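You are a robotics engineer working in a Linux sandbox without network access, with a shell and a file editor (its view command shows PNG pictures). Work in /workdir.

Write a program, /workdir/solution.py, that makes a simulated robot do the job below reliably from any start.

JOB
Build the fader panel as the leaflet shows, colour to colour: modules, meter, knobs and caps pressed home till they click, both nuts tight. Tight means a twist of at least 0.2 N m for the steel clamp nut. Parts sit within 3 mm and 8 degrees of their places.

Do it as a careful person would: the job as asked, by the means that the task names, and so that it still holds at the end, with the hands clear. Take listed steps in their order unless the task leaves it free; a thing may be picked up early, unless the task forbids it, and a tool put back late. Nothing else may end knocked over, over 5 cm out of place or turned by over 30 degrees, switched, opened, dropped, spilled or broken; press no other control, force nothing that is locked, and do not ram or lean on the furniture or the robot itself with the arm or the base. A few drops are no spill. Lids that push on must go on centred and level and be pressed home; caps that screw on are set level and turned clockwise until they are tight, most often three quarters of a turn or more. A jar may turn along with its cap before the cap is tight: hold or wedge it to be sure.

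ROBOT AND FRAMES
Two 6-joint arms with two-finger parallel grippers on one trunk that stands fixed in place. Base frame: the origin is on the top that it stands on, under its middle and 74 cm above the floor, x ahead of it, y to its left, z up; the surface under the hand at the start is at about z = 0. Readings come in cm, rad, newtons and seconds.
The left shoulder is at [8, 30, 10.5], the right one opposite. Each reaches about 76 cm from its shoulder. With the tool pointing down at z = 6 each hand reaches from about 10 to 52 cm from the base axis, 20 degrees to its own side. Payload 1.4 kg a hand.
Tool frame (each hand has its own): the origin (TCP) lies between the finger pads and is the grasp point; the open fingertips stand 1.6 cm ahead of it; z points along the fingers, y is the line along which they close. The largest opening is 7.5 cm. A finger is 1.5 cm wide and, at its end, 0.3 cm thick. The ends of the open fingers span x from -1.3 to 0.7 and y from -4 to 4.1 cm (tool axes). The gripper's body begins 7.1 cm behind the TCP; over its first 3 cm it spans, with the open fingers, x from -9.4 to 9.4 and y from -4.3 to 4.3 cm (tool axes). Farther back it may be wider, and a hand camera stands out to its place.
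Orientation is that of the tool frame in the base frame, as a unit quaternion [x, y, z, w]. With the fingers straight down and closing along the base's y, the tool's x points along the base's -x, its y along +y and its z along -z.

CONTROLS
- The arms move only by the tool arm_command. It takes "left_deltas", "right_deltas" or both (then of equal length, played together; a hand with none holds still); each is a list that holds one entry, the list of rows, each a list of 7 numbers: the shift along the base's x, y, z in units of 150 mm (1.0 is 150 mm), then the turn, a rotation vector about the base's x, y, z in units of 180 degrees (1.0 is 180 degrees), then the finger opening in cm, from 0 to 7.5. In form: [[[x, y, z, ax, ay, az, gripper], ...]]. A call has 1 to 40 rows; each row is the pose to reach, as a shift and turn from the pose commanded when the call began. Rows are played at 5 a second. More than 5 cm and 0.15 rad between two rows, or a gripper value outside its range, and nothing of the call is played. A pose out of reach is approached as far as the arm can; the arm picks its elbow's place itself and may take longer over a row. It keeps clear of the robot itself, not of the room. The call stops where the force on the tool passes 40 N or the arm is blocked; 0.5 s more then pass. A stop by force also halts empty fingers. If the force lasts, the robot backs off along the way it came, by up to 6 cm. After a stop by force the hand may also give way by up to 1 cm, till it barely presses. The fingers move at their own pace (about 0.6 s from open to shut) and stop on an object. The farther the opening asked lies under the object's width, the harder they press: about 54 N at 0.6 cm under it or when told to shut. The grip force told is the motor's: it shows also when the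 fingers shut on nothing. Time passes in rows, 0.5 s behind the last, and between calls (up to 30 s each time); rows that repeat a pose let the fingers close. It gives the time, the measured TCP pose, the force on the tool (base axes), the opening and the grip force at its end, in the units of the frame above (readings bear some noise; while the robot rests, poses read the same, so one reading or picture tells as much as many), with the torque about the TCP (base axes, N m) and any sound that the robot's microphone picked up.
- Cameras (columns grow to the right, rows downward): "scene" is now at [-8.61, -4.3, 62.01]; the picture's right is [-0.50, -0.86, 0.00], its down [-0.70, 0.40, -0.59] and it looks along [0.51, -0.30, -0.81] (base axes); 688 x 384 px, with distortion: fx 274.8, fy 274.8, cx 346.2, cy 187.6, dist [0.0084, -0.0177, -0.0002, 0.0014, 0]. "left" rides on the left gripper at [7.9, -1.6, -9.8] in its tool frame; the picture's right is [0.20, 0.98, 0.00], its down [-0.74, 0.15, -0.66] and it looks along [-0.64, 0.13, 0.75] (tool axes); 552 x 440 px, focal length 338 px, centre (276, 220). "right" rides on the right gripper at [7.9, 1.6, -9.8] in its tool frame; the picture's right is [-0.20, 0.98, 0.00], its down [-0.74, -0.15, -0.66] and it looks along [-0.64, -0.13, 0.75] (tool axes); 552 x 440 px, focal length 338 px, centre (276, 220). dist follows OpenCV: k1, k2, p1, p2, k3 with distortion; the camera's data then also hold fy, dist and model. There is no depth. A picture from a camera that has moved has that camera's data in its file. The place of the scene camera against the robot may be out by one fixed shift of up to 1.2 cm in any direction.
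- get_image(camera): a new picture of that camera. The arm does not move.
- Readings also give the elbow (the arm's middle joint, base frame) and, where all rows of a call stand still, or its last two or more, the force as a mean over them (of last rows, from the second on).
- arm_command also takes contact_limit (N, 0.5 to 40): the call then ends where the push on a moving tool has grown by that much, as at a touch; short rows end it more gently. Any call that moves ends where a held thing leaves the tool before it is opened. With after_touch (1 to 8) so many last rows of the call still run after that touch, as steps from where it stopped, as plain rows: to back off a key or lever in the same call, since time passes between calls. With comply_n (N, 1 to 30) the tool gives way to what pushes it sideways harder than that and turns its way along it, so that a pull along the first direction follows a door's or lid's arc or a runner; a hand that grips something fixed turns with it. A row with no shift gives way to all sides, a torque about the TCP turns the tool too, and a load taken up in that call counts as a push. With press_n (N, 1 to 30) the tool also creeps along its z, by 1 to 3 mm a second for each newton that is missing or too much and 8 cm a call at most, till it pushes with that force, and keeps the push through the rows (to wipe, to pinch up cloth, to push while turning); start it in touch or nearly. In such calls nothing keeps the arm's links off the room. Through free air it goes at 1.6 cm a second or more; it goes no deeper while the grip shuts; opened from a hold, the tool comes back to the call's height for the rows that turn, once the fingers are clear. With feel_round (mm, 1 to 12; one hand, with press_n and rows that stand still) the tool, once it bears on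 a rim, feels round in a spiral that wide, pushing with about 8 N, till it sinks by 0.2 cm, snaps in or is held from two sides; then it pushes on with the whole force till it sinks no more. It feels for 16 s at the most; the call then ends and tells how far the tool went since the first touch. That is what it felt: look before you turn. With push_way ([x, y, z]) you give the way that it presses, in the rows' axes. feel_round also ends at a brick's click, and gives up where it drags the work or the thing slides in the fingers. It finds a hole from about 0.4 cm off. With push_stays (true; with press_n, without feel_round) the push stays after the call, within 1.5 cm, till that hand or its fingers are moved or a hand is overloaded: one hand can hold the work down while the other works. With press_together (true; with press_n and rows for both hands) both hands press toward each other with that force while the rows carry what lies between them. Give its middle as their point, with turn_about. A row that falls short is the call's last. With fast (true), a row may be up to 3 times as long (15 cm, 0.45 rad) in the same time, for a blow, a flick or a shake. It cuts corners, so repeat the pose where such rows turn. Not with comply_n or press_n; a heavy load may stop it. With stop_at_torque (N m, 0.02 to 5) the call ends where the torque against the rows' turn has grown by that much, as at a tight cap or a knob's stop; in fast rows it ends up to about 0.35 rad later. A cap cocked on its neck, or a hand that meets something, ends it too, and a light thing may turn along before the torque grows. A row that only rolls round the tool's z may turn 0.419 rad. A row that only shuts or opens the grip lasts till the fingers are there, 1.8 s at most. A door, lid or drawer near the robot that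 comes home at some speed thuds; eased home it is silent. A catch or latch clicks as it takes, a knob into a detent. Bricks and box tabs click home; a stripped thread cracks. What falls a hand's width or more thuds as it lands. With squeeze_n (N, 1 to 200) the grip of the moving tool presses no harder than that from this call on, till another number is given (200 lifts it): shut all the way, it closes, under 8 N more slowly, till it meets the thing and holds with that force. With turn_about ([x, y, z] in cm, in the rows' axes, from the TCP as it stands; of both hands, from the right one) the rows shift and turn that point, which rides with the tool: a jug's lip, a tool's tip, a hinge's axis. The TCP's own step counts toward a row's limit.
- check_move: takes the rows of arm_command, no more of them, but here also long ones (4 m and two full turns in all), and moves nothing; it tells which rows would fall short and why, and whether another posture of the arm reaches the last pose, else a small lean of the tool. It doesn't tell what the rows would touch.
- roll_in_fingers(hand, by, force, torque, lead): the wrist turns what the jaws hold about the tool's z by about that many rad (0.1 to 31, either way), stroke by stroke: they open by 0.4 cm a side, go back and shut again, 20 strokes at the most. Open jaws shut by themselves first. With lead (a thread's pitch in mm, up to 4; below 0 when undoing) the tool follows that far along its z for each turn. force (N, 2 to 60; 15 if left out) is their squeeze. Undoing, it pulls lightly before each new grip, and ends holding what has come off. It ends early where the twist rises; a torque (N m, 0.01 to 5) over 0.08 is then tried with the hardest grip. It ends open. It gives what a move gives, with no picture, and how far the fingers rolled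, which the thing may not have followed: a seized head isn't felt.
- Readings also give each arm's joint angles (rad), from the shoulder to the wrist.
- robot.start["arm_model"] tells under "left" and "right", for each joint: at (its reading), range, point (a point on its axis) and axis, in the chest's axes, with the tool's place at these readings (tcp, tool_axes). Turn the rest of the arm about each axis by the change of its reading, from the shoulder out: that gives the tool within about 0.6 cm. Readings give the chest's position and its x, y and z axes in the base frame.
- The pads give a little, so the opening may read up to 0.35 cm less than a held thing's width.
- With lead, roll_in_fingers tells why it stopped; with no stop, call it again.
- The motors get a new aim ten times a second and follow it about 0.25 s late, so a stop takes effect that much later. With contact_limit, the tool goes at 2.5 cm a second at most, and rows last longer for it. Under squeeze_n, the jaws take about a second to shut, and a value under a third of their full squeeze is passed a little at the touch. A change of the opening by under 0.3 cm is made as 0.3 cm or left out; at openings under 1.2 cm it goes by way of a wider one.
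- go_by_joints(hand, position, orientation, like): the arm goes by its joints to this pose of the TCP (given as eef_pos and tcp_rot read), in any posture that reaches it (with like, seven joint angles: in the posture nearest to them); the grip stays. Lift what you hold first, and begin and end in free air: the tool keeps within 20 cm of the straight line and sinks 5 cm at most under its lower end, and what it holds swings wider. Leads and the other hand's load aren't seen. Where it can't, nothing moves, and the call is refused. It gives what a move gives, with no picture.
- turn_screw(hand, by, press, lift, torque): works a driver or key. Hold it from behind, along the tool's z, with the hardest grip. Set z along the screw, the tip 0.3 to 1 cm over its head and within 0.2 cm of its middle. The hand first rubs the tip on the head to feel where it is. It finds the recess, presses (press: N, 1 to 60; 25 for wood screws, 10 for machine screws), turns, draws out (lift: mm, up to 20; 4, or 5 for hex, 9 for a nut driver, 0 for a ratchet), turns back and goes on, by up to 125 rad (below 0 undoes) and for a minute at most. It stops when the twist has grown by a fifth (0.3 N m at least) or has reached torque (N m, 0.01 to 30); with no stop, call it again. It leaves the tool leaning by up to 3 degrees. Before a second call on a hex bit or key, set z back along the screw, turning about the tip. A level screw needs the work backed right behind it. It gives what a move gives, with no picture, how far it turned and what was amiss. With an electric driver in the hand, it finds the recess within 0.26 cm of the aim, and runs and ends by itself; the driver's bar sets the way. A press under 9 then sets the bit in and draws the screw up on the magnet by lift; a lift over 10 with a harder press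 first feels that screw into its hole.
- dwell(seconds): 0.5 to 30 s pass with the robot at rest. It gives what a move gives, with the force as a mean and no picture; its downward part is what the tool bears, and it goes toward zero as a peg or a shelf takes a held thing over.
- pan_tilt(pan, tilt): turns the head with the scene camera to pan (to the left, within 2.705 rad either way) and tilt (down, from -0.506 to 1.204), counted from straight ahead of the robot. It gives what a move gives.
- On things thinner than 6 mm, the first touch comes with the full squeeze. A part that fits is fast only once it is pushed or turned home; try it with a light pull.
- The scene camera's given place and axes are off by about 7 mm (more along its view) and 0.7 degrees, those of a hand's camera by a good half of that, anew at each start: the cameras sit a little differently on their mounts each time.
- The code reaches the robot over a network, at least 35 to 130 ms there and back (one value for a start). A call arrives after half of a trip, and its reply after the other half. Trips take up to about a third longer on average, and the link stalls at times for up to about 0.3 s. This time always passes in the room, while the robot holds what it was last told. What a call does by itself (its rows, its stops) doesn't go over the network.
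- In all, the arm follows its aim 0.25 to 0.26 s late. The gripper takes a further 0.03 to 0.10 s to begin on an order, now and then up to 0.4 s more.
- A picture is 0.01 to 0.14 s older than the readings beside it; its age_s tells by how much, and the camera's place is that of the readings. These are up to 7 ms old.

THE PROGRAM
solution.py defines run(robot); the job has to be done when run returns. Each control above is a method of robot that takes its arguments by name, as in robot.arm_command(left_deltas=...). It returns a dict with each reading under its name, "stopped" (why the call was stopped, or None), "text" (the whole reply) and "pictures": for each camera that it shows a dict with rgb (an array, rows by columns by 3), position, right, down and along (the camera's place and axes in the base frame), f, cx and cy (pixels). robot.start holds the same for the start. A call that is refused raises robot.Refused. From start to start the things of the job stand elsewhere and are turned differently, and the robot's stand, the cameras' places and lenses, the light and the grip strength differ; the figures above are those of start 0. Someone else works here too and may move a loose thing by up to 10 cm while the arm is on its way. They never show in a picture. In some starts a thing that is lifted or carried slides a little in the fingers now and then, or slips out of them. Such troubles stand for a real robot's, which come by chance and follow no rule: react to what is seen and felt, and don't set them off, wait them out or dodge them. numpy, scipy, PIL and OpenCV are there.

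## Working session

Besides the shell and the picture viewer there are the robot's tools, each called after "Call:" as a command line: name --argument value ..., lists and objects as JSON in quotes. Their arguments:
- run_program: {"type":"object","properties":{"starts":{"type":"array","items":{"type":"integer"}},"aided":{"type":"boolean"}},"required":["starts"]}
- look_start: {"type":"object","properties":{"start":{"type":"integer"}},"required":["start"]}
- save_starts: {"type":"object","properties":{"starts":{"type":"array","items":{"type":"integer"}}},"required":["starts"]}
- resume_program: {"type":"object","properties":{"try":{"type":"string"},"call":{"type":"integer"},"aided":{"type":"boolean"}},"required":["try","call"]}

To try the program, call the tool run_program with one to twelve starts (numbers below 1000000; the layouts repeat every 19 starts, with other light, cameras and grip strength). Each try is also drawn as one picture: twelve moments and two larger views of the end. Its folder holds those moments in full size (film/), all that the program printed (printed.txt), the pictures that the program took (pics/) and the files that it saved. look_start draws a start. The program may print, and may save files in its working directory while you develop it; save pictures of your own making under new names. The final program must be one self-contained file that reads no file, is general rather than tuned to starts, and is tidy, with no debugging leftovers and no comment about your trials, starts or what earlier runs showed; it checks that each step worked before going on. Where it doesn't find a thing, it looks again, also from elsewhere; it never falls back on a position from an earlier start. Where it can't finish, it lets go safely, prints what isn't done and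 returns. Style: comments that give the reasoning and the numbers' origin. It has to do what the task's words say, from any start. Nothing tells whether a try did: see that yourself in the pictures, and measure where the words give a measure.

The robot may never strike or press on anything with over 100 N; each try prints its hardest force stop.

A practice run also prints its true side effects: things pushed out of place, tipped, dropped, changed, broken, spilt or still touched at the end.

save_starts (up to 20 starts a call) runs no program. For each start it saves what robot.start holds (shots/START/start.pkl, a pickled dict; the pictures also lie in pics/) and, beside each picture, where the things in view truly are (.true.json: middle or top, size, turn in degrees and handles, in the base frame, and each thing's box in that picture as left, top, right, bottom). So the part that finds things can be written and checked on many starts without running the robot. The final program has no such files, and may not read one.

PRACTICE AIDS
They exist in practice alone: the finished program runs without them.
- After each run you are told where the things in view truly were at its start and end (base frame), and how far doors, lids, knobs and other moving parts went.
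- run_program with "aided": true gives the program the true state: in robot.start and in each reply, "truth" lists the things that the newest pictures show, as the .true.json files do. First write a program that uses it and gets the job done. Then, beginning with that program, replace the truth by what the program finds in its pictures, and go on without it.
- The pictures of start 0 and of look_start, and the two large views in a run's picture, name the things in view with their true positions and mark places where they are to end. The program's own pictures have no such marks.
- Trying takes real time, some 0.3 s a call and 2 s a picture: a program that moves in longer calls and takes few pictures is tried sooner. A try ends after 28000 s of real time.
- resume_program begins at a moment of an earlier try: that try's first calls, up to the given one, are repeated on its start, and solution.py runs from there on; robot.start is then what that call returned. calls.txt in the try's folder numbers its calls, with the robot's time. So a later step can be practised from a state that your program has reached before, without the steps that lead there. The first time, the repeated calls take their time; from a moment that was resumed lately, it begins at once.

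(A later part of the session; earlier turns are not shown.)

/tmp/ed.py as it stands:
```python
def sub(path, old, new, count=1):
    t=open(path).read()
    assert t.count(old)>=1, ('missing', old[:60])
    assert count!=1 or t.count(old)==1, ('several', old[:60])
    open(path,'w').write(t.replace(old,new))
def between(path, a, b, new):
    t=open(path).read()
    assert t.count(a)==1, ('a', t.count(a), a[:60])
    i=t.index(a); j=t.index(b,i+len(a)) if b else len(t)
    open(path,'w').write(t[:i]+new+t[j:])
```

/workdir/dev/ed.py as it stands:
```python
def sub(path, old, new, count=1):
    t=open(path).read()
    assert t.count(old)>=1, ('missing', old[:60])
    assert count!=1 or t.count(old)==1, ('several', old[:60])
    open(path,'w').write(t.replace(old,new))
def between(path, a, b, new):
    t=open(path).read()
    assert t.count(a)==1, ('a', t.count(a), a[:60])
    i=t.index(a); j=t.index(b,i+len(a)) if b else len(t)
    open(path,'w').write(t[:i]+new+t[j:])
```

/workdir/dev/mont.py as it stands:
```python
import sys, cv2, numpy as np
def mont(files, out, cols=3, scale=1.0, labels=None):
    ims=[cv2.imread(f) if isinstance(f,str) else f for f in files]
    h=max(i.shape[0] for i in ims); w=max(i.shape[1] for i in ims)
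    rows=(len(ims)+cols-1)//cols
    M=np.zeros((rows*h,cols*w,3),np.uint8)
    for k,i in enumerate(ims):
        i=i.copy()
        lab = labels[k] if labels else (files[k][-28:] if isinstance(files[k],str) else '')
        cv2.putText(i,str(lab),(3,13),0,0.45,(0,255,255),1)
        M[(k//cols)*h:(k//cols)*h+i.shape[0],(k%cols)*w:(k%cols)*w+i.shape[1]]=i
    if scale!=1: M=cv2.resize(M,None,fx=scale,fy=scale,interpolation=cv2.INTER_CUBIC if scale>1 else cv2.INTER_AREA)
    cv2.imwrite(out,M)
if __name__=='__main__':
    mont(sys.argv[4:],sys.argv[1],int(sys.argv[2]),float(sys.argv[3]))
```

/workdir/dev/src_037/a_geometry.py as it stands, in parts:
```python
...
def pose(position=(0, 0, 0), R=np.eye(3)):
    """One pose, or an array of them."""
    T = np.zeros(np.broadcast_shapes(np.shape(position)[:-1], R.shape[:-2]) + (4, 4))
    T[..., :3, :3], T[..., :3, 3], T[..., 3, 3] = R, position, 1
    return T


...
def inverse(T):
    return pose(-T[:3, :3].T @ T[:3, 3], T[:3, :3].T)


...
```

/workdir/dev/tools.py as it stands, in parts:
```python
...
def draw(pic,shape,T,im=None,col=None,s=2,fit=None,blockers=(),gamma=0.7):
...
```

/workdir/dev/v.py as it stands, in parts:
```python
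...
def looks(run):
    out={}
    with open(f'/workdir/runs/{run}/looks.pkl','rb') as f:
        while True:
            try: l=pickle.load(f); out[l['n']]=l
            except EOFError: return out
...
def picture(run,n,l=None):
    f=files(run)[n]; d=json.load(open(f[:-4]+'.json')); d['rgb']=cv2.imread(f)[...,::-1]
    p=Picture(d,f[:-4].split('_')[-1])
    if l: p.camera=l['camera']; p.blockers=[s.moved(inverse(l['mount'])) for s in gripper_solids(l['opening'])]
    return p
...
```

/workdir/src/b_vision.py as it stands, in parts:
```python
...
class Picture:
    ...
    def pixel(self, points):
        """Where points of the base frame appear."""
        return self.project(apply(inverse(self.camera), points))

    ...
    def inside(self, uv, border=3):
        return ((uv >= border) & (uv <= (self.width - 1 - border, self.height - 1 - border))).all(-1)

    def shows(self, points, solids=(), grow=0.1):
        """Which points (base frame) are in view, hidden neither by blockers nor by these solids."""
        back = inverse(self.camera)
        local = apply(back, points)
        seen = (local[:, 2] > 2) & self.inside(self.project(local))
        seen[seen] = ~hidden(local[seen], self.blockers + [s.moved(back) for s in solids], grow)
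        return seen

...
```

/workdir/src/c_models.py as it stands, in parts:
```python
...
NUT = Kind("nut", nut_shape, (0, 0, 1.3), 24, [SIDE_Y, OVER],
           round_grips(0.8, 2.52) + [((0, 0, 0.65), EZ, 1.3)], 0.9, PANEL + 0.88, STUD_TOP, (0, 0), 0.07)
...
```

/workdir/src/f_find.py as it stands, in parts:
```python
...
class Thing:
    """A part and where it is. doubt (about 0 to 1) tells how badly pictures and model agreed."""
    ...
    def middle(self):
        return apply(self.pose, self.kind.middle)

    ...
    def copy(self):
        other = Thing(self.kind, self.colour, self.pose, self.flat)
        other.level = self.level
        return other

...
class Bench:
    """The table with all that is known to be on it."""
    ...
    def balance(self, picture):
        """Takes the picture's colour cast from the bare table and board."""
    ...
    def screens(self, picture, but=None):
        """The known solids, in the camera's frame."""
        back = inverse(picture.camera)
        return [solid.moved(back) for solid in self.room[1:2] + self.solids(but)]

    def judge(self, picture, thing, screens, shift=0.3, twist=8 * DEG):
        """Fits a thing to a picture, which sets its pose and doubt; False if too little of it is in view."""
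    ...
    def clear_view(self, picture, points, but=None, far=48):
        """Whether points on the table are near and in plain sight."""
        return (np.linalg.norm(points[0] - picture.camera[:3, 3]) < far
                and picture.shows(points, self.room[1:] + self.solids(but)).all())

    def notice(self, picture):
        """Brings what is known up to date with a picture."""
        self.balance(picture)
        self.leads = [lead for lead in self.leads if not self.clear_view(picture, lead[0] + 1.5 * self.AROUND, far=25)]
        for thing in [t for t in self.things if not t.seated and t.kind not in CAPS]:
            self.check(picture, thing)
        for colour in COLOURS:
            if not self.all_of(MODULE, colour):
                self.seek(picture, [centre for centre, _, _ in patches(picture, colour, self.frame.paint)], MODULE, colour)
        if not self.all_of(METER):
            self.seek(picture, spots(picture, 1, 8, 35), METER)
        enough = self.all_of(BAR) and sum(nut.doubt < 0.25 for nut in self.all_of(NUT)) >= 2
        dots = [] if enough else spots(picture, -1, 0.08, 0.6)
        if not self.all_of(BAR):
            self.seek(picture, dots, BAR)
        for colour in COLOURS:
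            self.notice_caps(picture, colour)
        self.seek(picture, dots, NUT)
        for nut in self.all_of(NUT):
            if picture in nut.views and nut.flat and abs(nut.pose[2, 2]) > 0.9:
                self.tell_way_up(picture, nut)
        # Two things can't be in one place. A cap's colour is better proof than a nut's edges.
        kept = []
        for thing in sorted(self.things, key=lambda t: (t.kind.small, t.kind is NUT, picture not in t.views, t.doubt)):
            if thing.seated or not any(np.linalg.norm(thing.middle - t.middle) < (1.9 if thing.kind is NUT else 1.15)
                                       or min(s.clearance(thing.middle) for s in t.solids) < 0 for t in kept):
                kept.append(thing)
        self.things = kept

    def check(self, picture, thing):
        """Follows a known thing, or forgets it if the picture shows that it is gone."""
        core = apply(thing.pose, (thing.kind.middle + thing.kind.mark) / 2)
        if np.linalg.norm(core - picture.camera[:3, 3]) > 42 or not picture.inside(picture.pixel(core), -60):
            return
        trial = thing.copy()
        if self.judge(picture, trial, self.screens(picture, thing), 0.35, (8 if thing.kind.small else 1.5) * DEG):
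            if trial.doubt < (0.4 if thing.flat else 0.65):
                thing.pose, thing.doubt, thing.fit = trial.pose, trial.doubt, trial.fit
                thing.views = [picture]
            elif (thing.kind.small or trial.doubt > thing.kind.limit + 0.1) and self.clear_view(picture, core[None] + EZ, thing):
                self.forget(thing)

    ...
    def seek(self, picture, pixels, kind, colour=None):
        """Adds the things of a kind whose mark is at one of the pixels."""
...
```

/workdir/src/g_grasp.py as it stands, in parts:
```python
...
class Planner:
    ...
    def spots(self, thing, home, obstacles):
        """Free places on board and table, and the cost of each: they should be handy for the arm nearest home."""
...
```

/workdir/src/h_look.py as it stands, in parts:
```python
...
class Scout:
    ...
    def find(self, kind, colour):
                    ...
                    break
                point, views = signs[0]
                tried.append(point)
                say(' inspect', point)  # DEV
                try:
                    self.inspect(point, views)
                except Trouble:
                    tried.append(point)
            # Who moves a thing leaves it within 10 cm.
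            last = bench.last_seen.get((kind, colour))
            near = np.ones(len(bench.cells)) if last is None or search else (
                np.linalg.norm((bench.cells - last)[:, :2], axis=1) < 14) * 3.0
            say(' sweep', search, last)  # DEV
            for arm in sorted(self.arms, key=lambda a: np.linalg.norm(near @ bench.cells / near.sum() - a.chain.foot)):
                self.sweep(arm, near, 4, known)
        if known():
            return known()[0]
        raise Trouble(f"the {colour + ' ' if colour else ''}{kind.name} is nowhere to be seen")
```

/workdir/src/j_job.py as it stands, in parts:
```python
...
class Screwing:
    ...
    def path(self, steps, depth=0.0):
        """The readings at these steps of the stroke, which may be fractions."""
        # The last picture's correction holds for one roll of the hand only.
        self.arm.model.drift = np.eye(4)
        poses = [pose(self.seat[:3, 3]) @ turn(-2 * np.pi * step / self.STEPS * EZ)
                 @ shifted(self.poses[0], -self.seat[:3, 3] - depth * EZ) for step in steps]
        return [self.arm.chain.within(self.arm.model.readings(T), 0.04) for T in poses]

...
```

View /workdir/view/a.png

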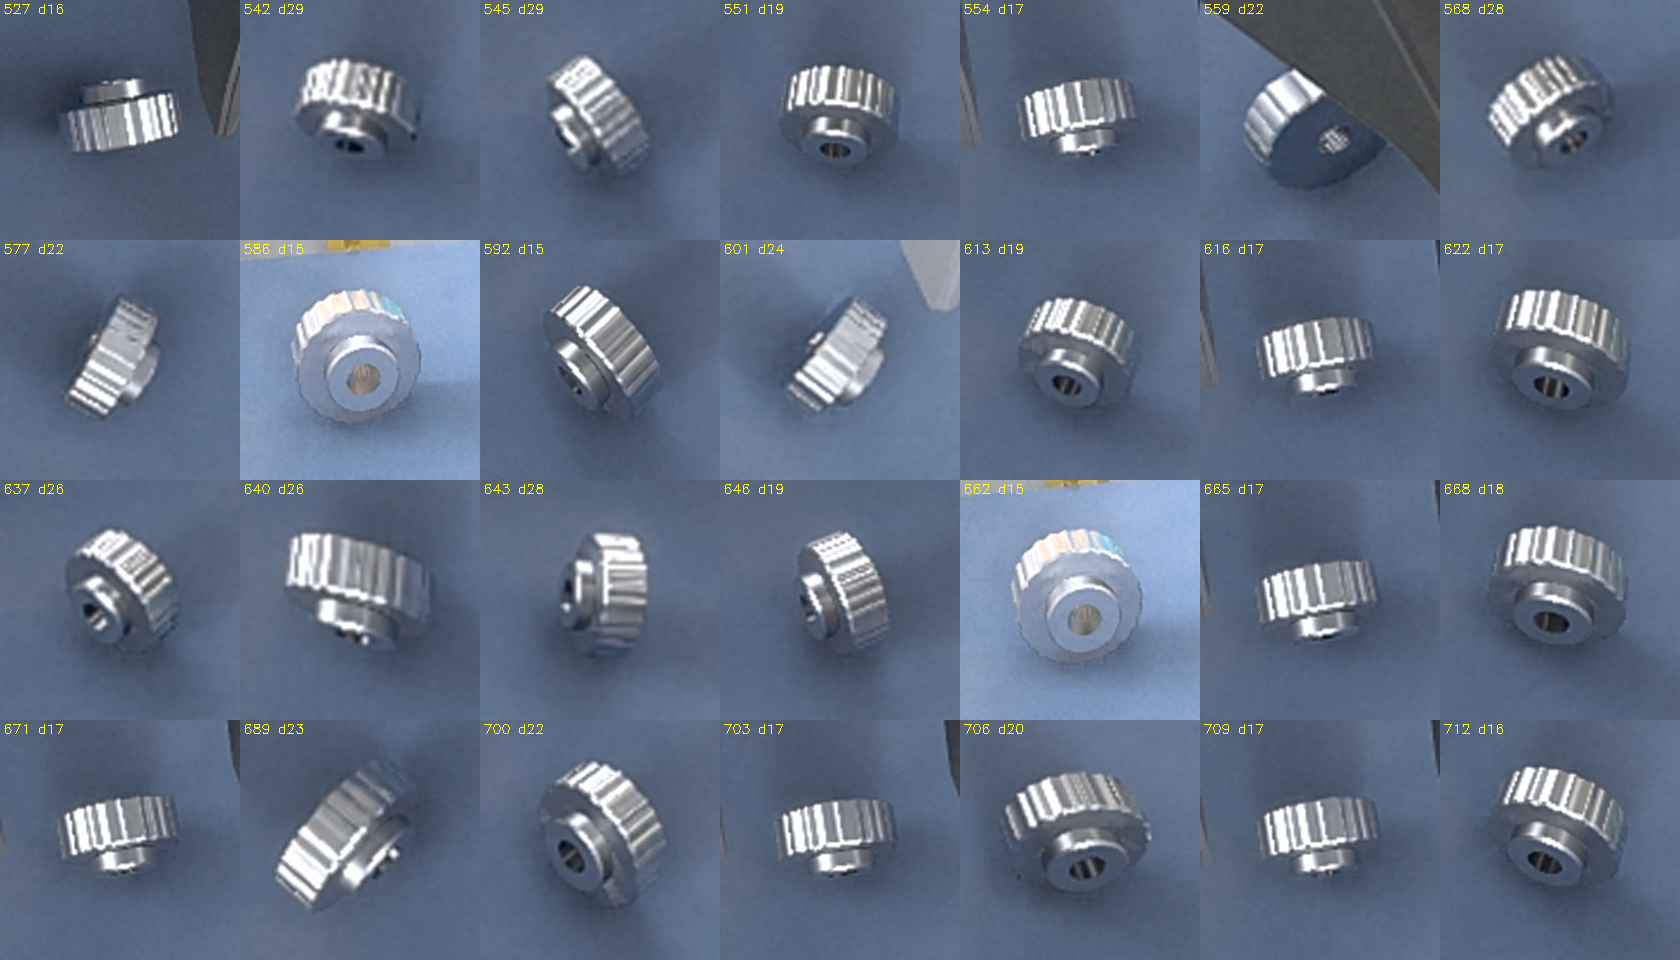

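```bash
cd /workdir; cat > dev/t_nut5.py <<'E'
import sys; sys.path[:0]=['/workdir/dev','/workdir/src']
from v import *
run='041_start24'; L=looks(run); ims=[]; lab=[]
T0=[T for k,c,T,seated,d in L[616]['things'] if k=='nut' and not seated][0]
print(T0.round(2))
for n in sorted(L):
    if not 524<n<818: continue
    l=L[n]; p=picture(run,n,l)
    pt=np.array([40.15,-37.8,2.27])
    u,v=p.pixel(pt); d=np.linalg.norm(pt-p.camera[:3,3]); h=int(338/d*2.6)
    if not p.inside(np.array([u,v])) or d>30 or not p.shows(pt[None])[0]: continue
    B=Bench(l['console'],(-30,30)); B.balance(p)
    t=Thing(NUT,None,T0); ok=B.judge(p,t,B.screens(p),.35,8*DEG)
    t2=Thing(NUT,None,T0@NUT_OVER); ok2=B.judge(p,t2,B.screens(p),.35,8*DEG)
    B.things=[]; B.seek(p,spots(p,-1,0.08,0.6),NUT); f=[x for x in B.things if np.linalg.norm(x.middle-pt)<2]
    print(n,round(d),ok and "doubt %.2f sup %.2f n%d"%(t.doubt,t.fit.support,t.fit.count),t.middle.round(2),round(np.degrees(np.arctan2(t.pose[1,2],t.pose[0,2]))),'| over',ok2 and "%.2f"%t2.doubt,'| seek',[("%.2f"%x.doubt,round(x.pose[2,2],1)) for x in f])
    if ok:
        s=240/(2*h); im=draw(p,t.shape,inverse(p.camera)@t.pose,s=s); u,v=(s*p.pixel(t.middle)).astype(int); im=cv2.copyMakeBorder(im,120,120,120,120,0); ims.append(cv2.rotate(im[v:v+240,u:u+240],cv2.ROTATE_180)); lab.append(n)
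mont(ims[:21],'/workdir/view/a.png',7,1,lab)
E
python3 dev/t_nut5.py
```

```text
[[ -0.     0.98   0.19  39.95]
 [  0.     0.19  -0.98 -37.03]
 [ -1.    -0.    -0.     2.3 ]
 [  0.     0.     0.     1.  ]]
527 16 doubt 0.56 sup 0.50 n40 [ 39.87 -37.57   2.26] -79 | over 0.51 | seek []
542 29 doubt 0.39 sup 0.67 n101 [ 40.1  -37.73   2.27] -79 | over 0.35 | seek []
545 29 doubt 0.45 sup 0.61 n97 [ 40.   -37.66   2.27] -79 | over 0.43 | seek []
551 19 doubt 0.37 sup 0.69 n102 [ 40.04 -37.64   2.34] -79 | over 0.43 | seek [('0.39', np.float64(-0.0))]
554 17 doubt 0.55 sup 0.52 n73 [ 39.91 -37.74   2.25] -81 | over 0.56 | seek []
559 22 doubt 0.32 sup 0.75 n44 [ 40.16 -37.86   2.28] -78 | over 0.52 | seek []
568 28 doubt 0.41 sup 0.65 n103 [ 40.09 -37.71   2.27] -78 | over 0.41 | seek []
577 22 doubt 0.60 sup 0.46 n51 [ 40.22 -37.77   2.27] -77 | over 0.61 | seek []
586 15 doubt 0.42 sup 0.64 n100 [ 40.17 -37.72   2.27] -79 | over 0.57 | seek []
592 15 doubt 0.67 sup 0.42 n102 [ 39.71 -37.88   2.17] -87 | over 0.70 | seek []
601 24 doubt 0.47 sup 0.59 n64 [ 40.02 -37.7    2.27] -78 | over 0.50 | seek []
613 19 doubt 0.37 sup 0.69 n105 [ 40.1  -37.69   2.26] -78 | over 0.42 | seek [('0.37', np.float64(-0.0))]
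616 17 doubt 0.60 sup 0.47 n74 [ 39.82 -37.8    2.24] -81 | over 0.53 | seek []
622 17 doubt 0.42 sup 0.65 n104 [ 40.15 -37.7    2.39] -79 | over 0.51 | seek []
637 26 doubt 0.41 sup 0.65 n103 [ 40.09 -37.69   2.27] -80 | over 0.39 | seek []
640 26 doubt 0.58 sup 0.49 n96 [ 39.64 -37.87   2.27] -84 | over 0.51 | seek []
643 28 doubt 0.46 sup 0.61 n100 [ 40.08 -37.89   2.27] -83 | over 0.43 | seek []
646 19 doubt 0.57 sup 0.51 n98 [ 39.62 -37.83   2.22] -86 | over 0.50 | seek []
662 15 doubt 0.37 sup 0.69 n100 [ 40.15 -37.81   2.22] -79 | over 0.50 | seek [('0.38', np.float64(-0.0))]
665 17 doubt 0.49 sup 0.57 n66 [ 40.16 -37.63   2.28] -82 | over 0.51 | seek []
668 18 doubt 0.37 sup 0.70 n106 [ 40.2  -37.74   2.38] -79 | over 0.53 | seek [('0.37', np.float64(-0.0))]
671 17 doubt 0.39 sup 0.68 n66 [ 40.1  -37.76   2.31] -80 | over 0.50 | seek []
689 23 doubt 0.59 sup 0.48 n99 [ 39.86 -37.85   2.27] -82 | over 0.51 | seek []
700 22 doubt 0.41 sup 0.66 n106 [ 40.19 -37.78   2.2 ] -77 | over 0.49 | seek [('0.41', np.float64(0.0))]
703 17 doubt 0.49 sup 0.57 n74 [ 40.1  -37.73   2.25] -80 | over 0.55 | seek []
706 20 doubt 0.38 sup 0.68 n106 [ 40.16 -37.75   2.24] -78 | over 0.46 | seek [('0.40', np.float64(-0.0))]
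709 17 doubt 0.53 sup 0.54 n74 [ 39.74 -37.78   2.26] -82 | over 0.51 | seek []
712 16 doubt 0.40 sup 0.67 n103 [ 40.22 -37.74   2.36] -78 | over 0.53 | seek [('0.41', np.float64(-0.0))]
715 17 doubt 0.48 sup 0.58 n68 [ 40.17 -37.67   2.27] -81 | over 0.53 | seek []
719 16 doubt 0.73 sup 0.36 n100 [ 39.62 -37.87   2.22] -87 | over 0.62 | seek []
722 15 doubt 0.55 sup 0.52 n40 [ 40.24 -37.79   2.27] -81 | over 0.52 | seek []
734 20 doubt 0.64 sup 0.43 n47 [ 40.17 -37.74   2.26] -82 | over 0.72 | seek []
753 24 doubt 0.62 sup 0.44 n101 [ 39.75 -37.74   2.27] -83 | over 0.50 | seek []
768 27 doubt 0.39 sup 0.68 n106 [ 40.17 -37.7    2.27] -81 | over 0.41 | seek []
813 19 doubt 0.38 sup 0.68 n102 [ 40.06 -37.61   2.32] -80 | over 0.40 | seek [('0.40', np.float64(-0.0))]
816 17 doubt 0.50 sup 0.56 n70 [ 40.13 -37.71   2.33] -81 | over 0.50 | seek []
```

View /workdir/view/a.png

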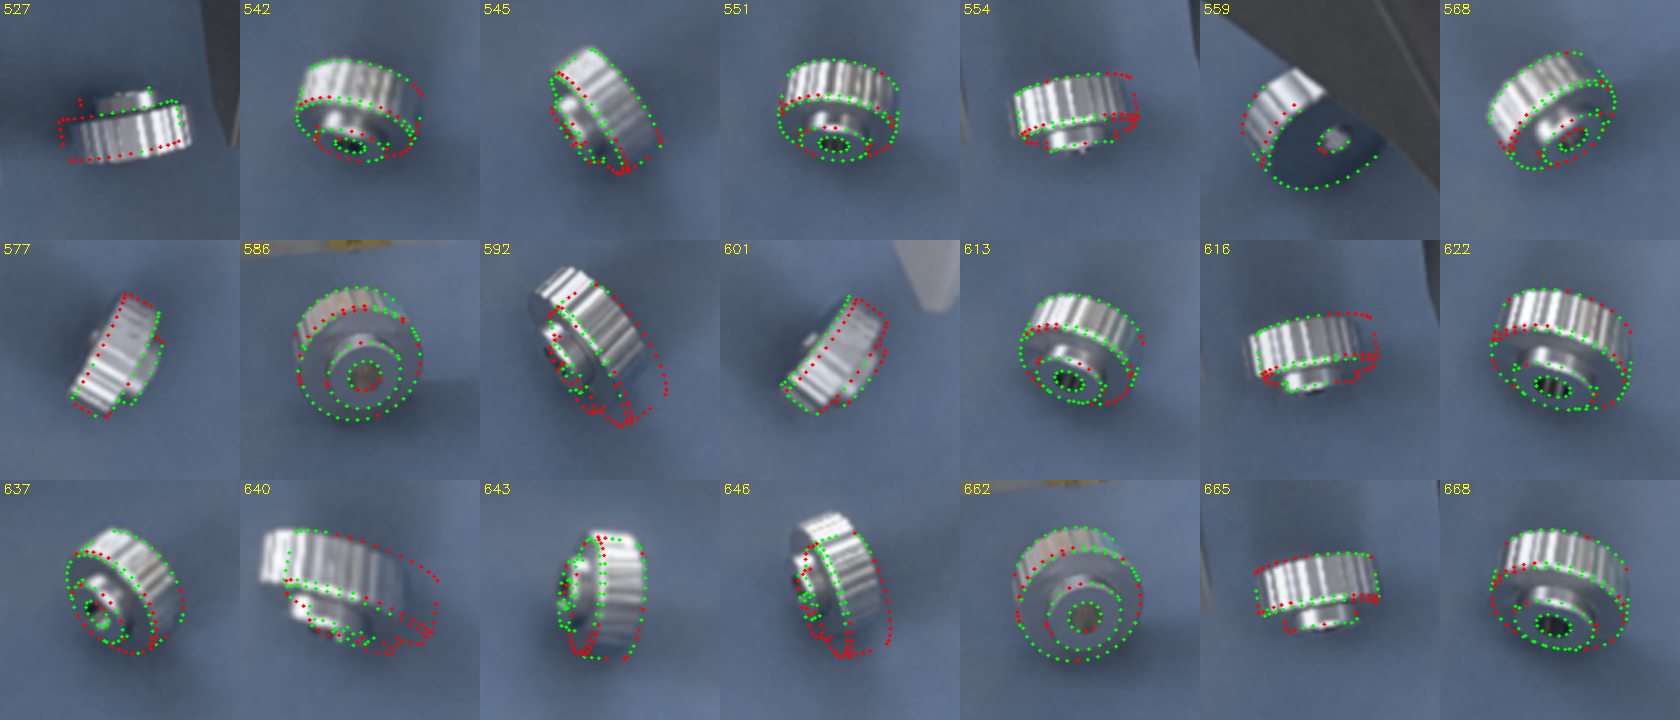

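```bash
cd /workdir; cat > /tmp/e.py <<'E'
import sys; sys.path.insert(0,'/workdir/dev')
from ed import *
sub('src/f_find.py','''        trial = thing.copy()
        if self.judge(picture, trial, self.screens(picture, thing), 0.35, (8 if thing.kind.small else 1.5) * DEG):
            if trial.doubt < (0.4 if thing.flat else 0.65):
''','''        trial = thing.copy()
        # A nut that stands on its rim mirrors the board, and so shows fewer edges.
        plain = thing.flat and (thing.kind is not NUT or abs(thing.pose[2, 2]) > 0.7)
        if self.judge(picture, trial, self.screens(picture, thing), 0.35, (8 if thing.kind.small else 1.5) * DEG):
            if trial.doubt < (0.4 if plain else 0.65):
''')
sub('src/f_find.py','''        self.leads = [lead for lead in self.leads if not self.clear_view(picture, lead[0] + 1.5 * self.AROUND, far=25)]
''','''        self.leads = [lead for lead in self.leads
                      if not self.clear_view(picture, lead[0] + 0.5 * EZ + 1.5 * self.AROUND, far=25)]
''')
sub('src/h_look.py','''            # Who moves a thing leaves it within 10 cm.
''','''            bench.leads = [lead for lead in bench.leads if all(np.linalg.norm(lead[0] - point) > 3 for point in tried)]
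            # Who moves a thing leaves it within 10 cm.
''')
E
python3 /tmp/e.py; cat src/d_arm.py
```

```text
from c_models import *
from base import say  # DEV

# ---------------------------------------------------------------------------
# An arm: where it truly is, and how to get it to a pose in spite of friction.
# ---------------------------------------------------------------------------

OPEN = 7.5
TIP = 1.48  # the fingertips' place along the tool's z, from touching the console


class Chain:
    """The arm's joints, from robot.start["arm_model"]."""

    MOVING = [0, 1, 3, 4, 5, 6]  # the third of the seven readings is a dummy

    def __init__(self, start, hand):
        model = start["arm_model"][hand]
        chest = pose(start["chest position"], np.array(start["chest axes"]).T)
        self.at, self.range = (np.array(model[k])[self.MOVING] for k in ("at", "range"))
        self.points = apply(chest, np.array(model["point"])[self.MOVING])
        self.axes = unit(np.array(model["axis"])[self.MOVING] @ chest[:3, :3].T)
        axes = Rotation.from_matrix(np.array(model["tool_axes"]).T).as_matrix()
        self.tool = chest @ pose(model["tcp"], axes)
        # With these readings the upper arm stands upright and the rest points along +x.
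        self.square = np.array([0, 0, np.pi / 2, 0, np.pi / 2, 0])
        tool, axes, points = self.frames(self.square)
        self.sign = np.sign([axes[0, 2], axes[1, 1], axes[2, 1], axes[3, 1], axes[4, 2], axes[5, 0]])
        self.foot = points[0]
        wrist = np.array([points[4, 0], points[0, 1], points[5, 2]])
        self.wrist_in_tool = apply(inverse(tool), wrist)
        self.tool_axes = tool[:3, :3]
        # The arm's plane as complex numbers: outward + 1j * upward.
        plane = [complex(p[0] - self.foot[0], p[2]) for p in (*points[1:4], wrist)]
        self.shoulder, self.links = plane[0], np.diff(plane)

    def frames(self, q):
        """The tool's pose, and each joint's axis and a point on it; q may be an array of readings."""
        R, t = np.eye(3), np.zeros(3)
        axes, points = np.empty((2, 6, *np.shape(q)[:-1], 3))
        for j, angle in enumerate((np.asarray(q) - self.at).T):
            axes[j], points[j] = R @ self.axes[j], R @ self.points[j] + t
            R = R @ rotation(np.multiply.outer(angle, self.axes[j]))
            t = points[j] - R @ self.points[j]
        return pose(t, R) @ self.tool, axes, points

    def forward(self, q):
        return self.frames(q)[0]

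    def jacobian(self, q, point=None):
        """Shift of a point (the TCP if none is given) and turn, per rad of each joint."""
        T, axes, points = self.frames(q)
        return np.r_[np.cross(axes, (T[:3, 3] if point is None else point) - points).T, axes.T]

    def solve(self, T):
        """Joint angles (elbow up) for a tool pose or an array of them; NaN where the arm is too short."""
        x, y, z = np.moveaxis(T[..., :3, :3] @ self.wrist_in_tool + T[..., :3, 3] - self.foot * (1, 1, 0), -1, 0)
        heading = np.arctan2(y, x)
        R = np.moveaxis(T[..., :3, :3] @ self.tool_axes.T, (-2, -1), (0, 1))
        out = np.cos(heading) * R[0] + np.sin(heading) * R[1]
        across = np.cos(heading) * R[1] - np.sin(heading) * R[0]
        pitch = np.arctan2(-R[2, 0], out[0])
        swing = np.arcsin(np.clip(across[0], -1, 1))
        roll = np.arctan2(-across[2], across[1])
        upper, fore, hand = self.links
        span = np.hypot(x, y) + 1j * z - self.shoulder - hand * np.exp(-1j * pitch)
        bend = (abs(span) ** 2 - abs(upper) ** 2 - abs(fore) ** 2) / (2 * abs(upper) * abs(fore))
        elbow = np.arccos(np.clip(bend, -1, 1)) + np.angle(fore / upper)
        lift = np.angle((upper + fore * np.exp(-1j * elbow)) / span)
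        angles = np.stack([heading, lift, elbow, wrap(pitch - lift - elbow), swing, roll], axis=-1)
        return np.where(np.abs(bend)[..., None] < 1, self.square + self.sign * angles, np.nan)

    def leeway(self, q):
        """How near (rad) the joints come to their ends; below 0 where they can't get there."""
        return np.nan_to_num(np.minimum(q - self.range[:, 0], self.range[:, 1] - q).min(axis=-1), nan=-1)

    def overbend(self, q):
        """How far (rad) the wrist may fall short of these readings. With the elbow nearly straight,
        a centimetre of error in the arm's place brings it to its stop up to 0.2 rad early."""
        return np.maximum(q[..., 3] - self.range[3, 1] + 0.3 * np.maximum(1.25 - q[..., 2], 0), 0)

    def within(self, q, margin):
        return np.clip(q, self.range[:, 0] + margin, self.range[:, 1] - margin)

    def weight_torque(self, q):
        """Rough torque (N m) of the arm's own weight on each joint; it only scales the sag."""
        T, axes, p = self.frames(q)
        centres = np.array([(p[1] + p[2]) / 2, (p[2] + p[3]) / 2, p[3], p[4], apply(T, -11 * EZ)])
        weights = np.triu(np.tile([13.7, 9.8, 4.4, 3.9, 8.8], (6, 1)), -1)
        levers = weights @ centres - weights.sum(1)[:, None] * p
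        return (axes[:, 1] * levers[:, 0] - axes[:, 0] * levers[:, 1]) / 100


class Calibration:
    """What lies between the joint readings and the true poses of tool and camera.

    A state is (readings, the side of its backlash that each joint is on).
    """

    ZERO, FOOT, SAG, LASH, MOUNT = (slice(k, k + 6) for k in range(0, 30, 6))
    # Usual values and their spread. The task gives 2 to 6 degrees for the tool and about
    # 4 mm for the camera; sag (rad per N m) and backlash are from pictures of the console.
    USUAL = np.r_[np.zeros(12), np.array([0, 0, 0, 0.4, 0.7, 0]) * DEG,
                  np.array([0.15, 0.04, 0.02, 0.05, 0.08, 0.09]) * DEG, np.zeros(6)]
    SPREAD = np.r_[np.array([1.5, 1.5, 1.5, 2.5, 2.5, 2.5]) * DEG, 1.3, 1.3, 0.6, np.array([0.25, 0.25, 0.8]) * DEG,
                   np.array([0.001, 0.05, 0.08, 0.3, 0.3, 0.1]) * DEG, np.full(6, 0.05 * DEG),
                   np.full(3, 0.3), np.full(3, 0.3 * DEG)]
    # The right camera in its tool frame; the left one is its mirror image.
    RIGHT_MOUNT = small_pose(np.array([7.87, 1.623, -9.853, -0.5154, -0.6319, 1.6895]))

    def __init__(self, chain, hand):
        self.chain = chain
        self.design = self.RIGHT_MOUNT
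        if hand == "left":
            self.design = np.diag([1, -1, 1, 1]) @ self.design @ np.diag([-1, 1, 1, 1])
        self.value, self.covariance = self.USUAL.copy(), np.diag(self.SPREAD ** 2)
        self.sightings = []
        self.drift = np.eye(4)  # what the last picture showed beyond the model; it holds only near there

    @property
    def mount(self):
        return self.design @ small_pose(self.value[self.MOUNT])

    def slack(self, q, side):
        """True joint angles less their readings."""
        v = self.value
        return v[self.ZERO] + v[self.SAG] * self.chain.weight_torque(q) - v[self.LASH] * side

    @property
    def base(self):
        return self.drift @ small_pose(self.value[self.FOOT])

    def tool(self, q, side=0.0):
        return self.base @ self.chain.forward(q + self.slack(q, side))

    def rough_readings(self, poses):
        """The joint readings for many poses at once, the sag left out."""
        return self.chain.solve(inverse(self.base) @ poses) - self.value[self.ZERO]

    def readings(self, T):
        """The joint readings with which the tool truly is at T, or None."""
        q = self.rough_readings(T)
        return None if np.isnan(q[0]) else q - self.value[self.SAG] * self.chain.weight_torque(q)

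    def expect(self, state, place):
        """A thing's pose in the camera, its change with each parameter, and its scatter.

        A state of None stands for a thing that is at that place in the tool's frame.
        """
        if state is None:
            J = np.c_[np.zeros((6, 24)), -np.eye(6)]
            return inverse(self.mount) @ place, J, spread(inverse(self.mount), 0.06, 0.25 * DEG)
        q, side = state
        back = inverse(self.tool(q, side) @ self.mount)
        joints = -adjoint(back @ self.base) @ self.chain.jacobian(q + self.slack(q, side), np.zeros(3))
        J = np.c_[joints, -adjoint(back), joints * self.chain.weight_torque(q), -joints * side, -np.eye(6)]
        # The readings come in steps of 0.1 degrees.
        scatter = joints @ joints.T * (0.06 * DEG) ** 2 + spread(np.eye(4), 0.02, 0.03 * DEG)
        return back @ place, J, scatter

    def prior(self, state, place):
        T, J, scatter = self.expect(state, place)
        return T, J @ self.covariance @ J.T + scatter

    def learn(self, state, place, fit):
        """Adds a sighting of a thing whose place is known, and solves for all of them anew."""
        self.sightings.append((state, place, fit.T, np.linalg.inv(fit.information + 1e-3 * np.eye(6))))
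        del self.sightings[12:-40]
        for _ in range(3 if len(self.sightings) < 8 else 1):
            H, g = np.diag(self.SPREAD ** -2), (self.USUAL - self.value) / self.SPREAD ** 2
            for state, place, seen, blur in self.sightings:
                T, J, scatter = self.expect(state, place)
                miss, W = six_of(seen @ inverse(T)), np.linalg.inv(scatter + blur)
                if seen is not fit.T:
                    W = W / max(1.0, miss @ W @ miss / 20)
                H, g = H + J.T @ W @ J, g + J.T @ W @ miss
            self.covariance = np.linalg.inv(H)
            self.value = self.value + self.covariance @ g


class Arm:
    """Drives one arm by its joints.

    A joint follows its command (aim) only when that leads it by more than its friction
    allows, so every move is commanded that much farther. The lead that each joint needs,
    backwards and forwards, is learnt from where the moves end.
    """

    DRAG = np.array([0.007, 0.016, 0.012, 0.009, 0.012, 0.009])  # rad, from step responses
    STIFFNESS = np.array([80, 85, 75, 7, 7, 7.0])  # N m per rad, from pressing on the console
    SLIP = 0.0025  # rad: scatter of the place where a joint sticks again
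    STEP = np.array([4.6, 0.14])  # a row may go 5 cm and 0.15 rad
    SUBSETS = np.array(list(itertools.product((0, 1), repeat=6)), bool)[1:]

    def __init__(self, robot, hand):
        self.robot, self.hand = robot, hand
        self.chain = Chain(robot.start, hand)
        self.model = Calibration(self.chain, hand)
        self.q, self.side = self.joints_in(robot.start), np.zeros(6)
        self.aim, self.aim_known = self.q.copy(), False
        self.leads = np.array([-self.DRAG, self.DRAG])
        self.grip, self.parked, self.load = OPEN, False, None
        self.clicks = 0
        self.read(robot.start)

    def joints_in(self, reply):
        return np.array(reply[self.hand + "_joint angles"])[Chain.MOVING]

    @property
    def lash(self):
        return np.maximum(self.model.value[Calibration.LASH], 2e-4)

    @property
    def state(self):
        return self.q.copy(), self.side.copy()

    @property
    def here(self):
        """The joint readings that stand for the present pose, backlash taken out."""
        return self.q - self.lash * self.side

    @property
    def tool(self):
        return self.model.tool(self.q, self.side)

    def moved_to(self, q):
        self.side = np.clip(self.side + (q - self.q) / self.lash, -1, 1)
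        self.q = q

    def read(self, reply):
        self.reply = reply
        self.moved_to(self.joints_in(reply))
        self.opening = reply[self.hand + "_opening"]
        self.force = np.array(reply.get(self.hand + "_mean force", reply[self.hand + "_wrist_force"]))  # DEV
        self.clicks += any(word in str(reply.get("heard")) for word in ("snap", "click"))
        return reply

    def relax(self):
        """Takes all push off the joints. It commands them outright, while rows only tell changes."""
        aim = self.chain.within(self.q + self.leads.mean(axis=0), 0.01)
        T = self.chain.forward(aim)
        try:
            self.read(self.robot.go_by_joints(hand=self.hand, position=T[:3, 3].tolist(),
                                              orientation=Rotation.from_matrix(T[:3, :3]).as_quat().tolist(),
                                              like=np.insert(aim, 2, 0.0).tolist()))
            self.aim, self.aim_known = aim, not self.reply["stopped"]
        except self.robot.Refused:
            # So near its own body, the arm has to leave by rows from the command that it has.
            pass

    def rows(self, aims):
        origin = self.chain.forward(self.aim)
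        return {self.hand + "_deltas": [[np.r_[gap(origin, self.chain.forward(aim)) / np.repeat([15, np.pi], 3),
                                               self.grip].tolist() for aim in aims]]}

    def spaced(self, last, path, rows=1.0):
        """The path with points put in between, so that no step is longer than that many rows may be."""
        steps = []
        for q in path:
            n, size = 0, 1.0
            while size >= 1:
                n = max(n + 1, int(n * size))
                between = [last + (q - last) * k / n for k in range(n + 1)]
                poses = [self.chain.forward(point) for point in between]
                size = max((np.linalg.norm(gap(A, B).reshape(2, 3), axis=1) / (rows * self.STEP)).max()
                           for A, B in zip(poses, poses[1:]))
            steps, last = steps + between[1:], q
        return steps

    def rest(self):
        """Waits until the arm has stopped swinging, which may take more than a second."""
        for _ in range(5):
            before = self.q
            self.read(self.robot.dwell(seconds=0.5))
            say('    rest', np.rint((self.q - before) * 1000)) if np.abs(self.q - before).max() > 0.015 else 0  # DEV
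            if np.abs(self.q - before).max() < 0.008:
                return

    def command(self, aims, free=True, **options):
        """Plays joint commands as rows. free tells that the tool touches nothing at the end."""
        steps, before = self.spaced(self.aim, aims, 3 if options.get("fast") else 1), self.q
        for first in range(0, len(steps), 40):
            part = steps[first:first + 40]
            reply = self.robot.arm_command(**self.rows(part), **options)
            if not reply["stopped"]:
                for aim in part[:-1]:
                    self.moved_to(np.clip(self.q, aim - self.leads[1], aim - self.leads[0]))
            self.aim = part[-1].copy()
            self.read(reply)
            # A stop or a row that falls short sets the command back to where the arm is.
            if reply["stopped"] or "out of reach" in reply["text"] or free and np.abs(self.aim - self.q).max() > 0.09:
                self.aim, self.aim_known = self.q.copy(), False
                return reply
        if free and np.abs(self.q - before).max() > 0.1:
            self.rest()
        if free and self.aim_known:
            lead = self.aim - self.q
            for way, sign in enumerate((-1, 1)):
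                # A joint that slid shows its lead; one that should have shows that it needs more.
                shown = ((np.abs(self.q - before) > 0.003) & (sign * self.side > 0.5) & (sign * lead > 0)
                         | (sign * (lead - self.leads[way]) > 0))
                change = np.clip(lead - self.leads[way], -0.008, 0.008)
                self.leads[way] = np.clip(self.leads[way] + 0.5 * shown * change, -3 * self.DRAG, 3 * self.DRAG)
        return reply

    def leading(self, path):
        """The commands with which the joints pass along a path of readings."""
        aims, last, aim = [], self.here, self.q + self.leads.mean(axis=0)
        for q in path:
            moves = np.abs(q - last) > 0.001
            aim = np.where(moves, q + np.where(q > last, self.leads[1] + self.lash, self.leads[0] - self.lash), aim)
            last = np.where(moves, q, last)
            aims.append(aim)
        return aims

    def follow(self, path, **options):
        if not self.aim_known:
            self.relax()
        return self.command(self.leading(path), **options)

    def cruise(self, legs):
        """Follows paths one after the other. The soft arm swings about once a second,
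        and rows that are averaged over that time hardly set it off."""
        rows, last = [], self.here
        for leg in filter(len, legs):
            steps = [last] * 4 + self.spaced(last, leg, 0.95) + [leg[-1]] * 4
            rows, last = rows + [np.mean(steps[k:k + 5], axis=0) for k in range(len(steps) - 4)], leg[-1]
        self.follow(rows)

    def reaches(self, T, margin=0.05):
        """The readings for a pose, if no joint comes nearer than margin to its end."""
        q = self.model.readings(T)
        return None if q is None or self.chain.leeway(q) < margin else q

    def line(self, goal, step=1.5, origin=None):
        """The readings along the straight line to a pose; None if it leaves the arm's reach."""
        origin = self.tool if origin is None else origin
        way = gap(origin, goal)
        n = int(max(np.linalg.norm(way[:3]) / step, np.linalg.norm(way[3:]) / 0.1)) + 1
        path = [self.reaches(nudged(origin, way * k / n), 0.015) for k in range(1, n + 1)]
        return None if any(q is None for q in path) else path

    def settle(self, goal, shift=0.1, twist=1.0 * DEG, point=np.zeros(3), tries=6):
        """Small corrections until a point of the tool is near its goal; both bounds may be per axis."""
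        q = self.model.readings(goal)
        bounds = np.r_[np.broadcast_to(shift, 3), np.broadcast_to(twist, 3)]
        J = self.chain.jacobian(q, apply(self.chain.forward(q), point)) / bounds[:, None]
        for _ in range(tries):
            miss = J @ (q - self.here)
            if miss @ miss < 1:
                return
            # Each joint that is moved adds its scatter, so only those move that are worth it.
            best, step = miss @ miss, None
            for joints in self.SUBSETS:
                A = J[:, joints]
                change = np.linalg.solve(A.T @ A + np.eye(joints.sum()) / 0.05 ** 2, A.T @ miss)
                cost = ((miss - A @ change) ** 2).sum() + (A ** 2).sum() * self.SLIP ** 2
                if cost < best and np.abs(change).min() > 0.0011:
                    best, step = cost, np.eye(6)[:, joints] @ change
            if step is None:
                return
            self.follow([self.here + step])

    def lowered(self, q, point, depth):
        """Readings with a point of the tool that much lower, by the shoulder alone.

        That joint is level with the work, and while the others stick they add no scatter.
        """
        return q + np.eye(6)[1] * depth / -self.chain.jacobian(q, apply(self.chain.forward(q), point))[2, 1]

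    def pushing(self, q, point, force, twist=0.0):
        """The command with which a point of the tool, which is at the readings q, pushes down (N)
        and twists clockwise (N m)."""
        J = self.chain.jacobian(q, apply(self.chain.forward(q), point))
        torque = -force * J[2] / 100 - twist * J[5]
        drag = np.clip(torque / self.STIFFNESS, -self.DRAG, self.DRAG)
        return self.chain.within(q + self.leads.mean(axis=0) + drag + torque / self.STIFFNESS, 0.01)

    def set_grip(self, opening, **options):
        self.grip = float(np.clip(opening, 0, OPEN))
        return self.command([self.aim], free=False, **options)

    def picture(self):
        picture = Picture(self.robot.get_image(camera=self.hand)["pictures"][self.hand], self.hand)
        picture.state = self.state
        picture.camera = self.tool @ self.model.mount
        back = inverse(self.model.mount)
        picture.blockers = [solid.moved(back) for solid in gripper_solids(self.opening)]
        return picture
```

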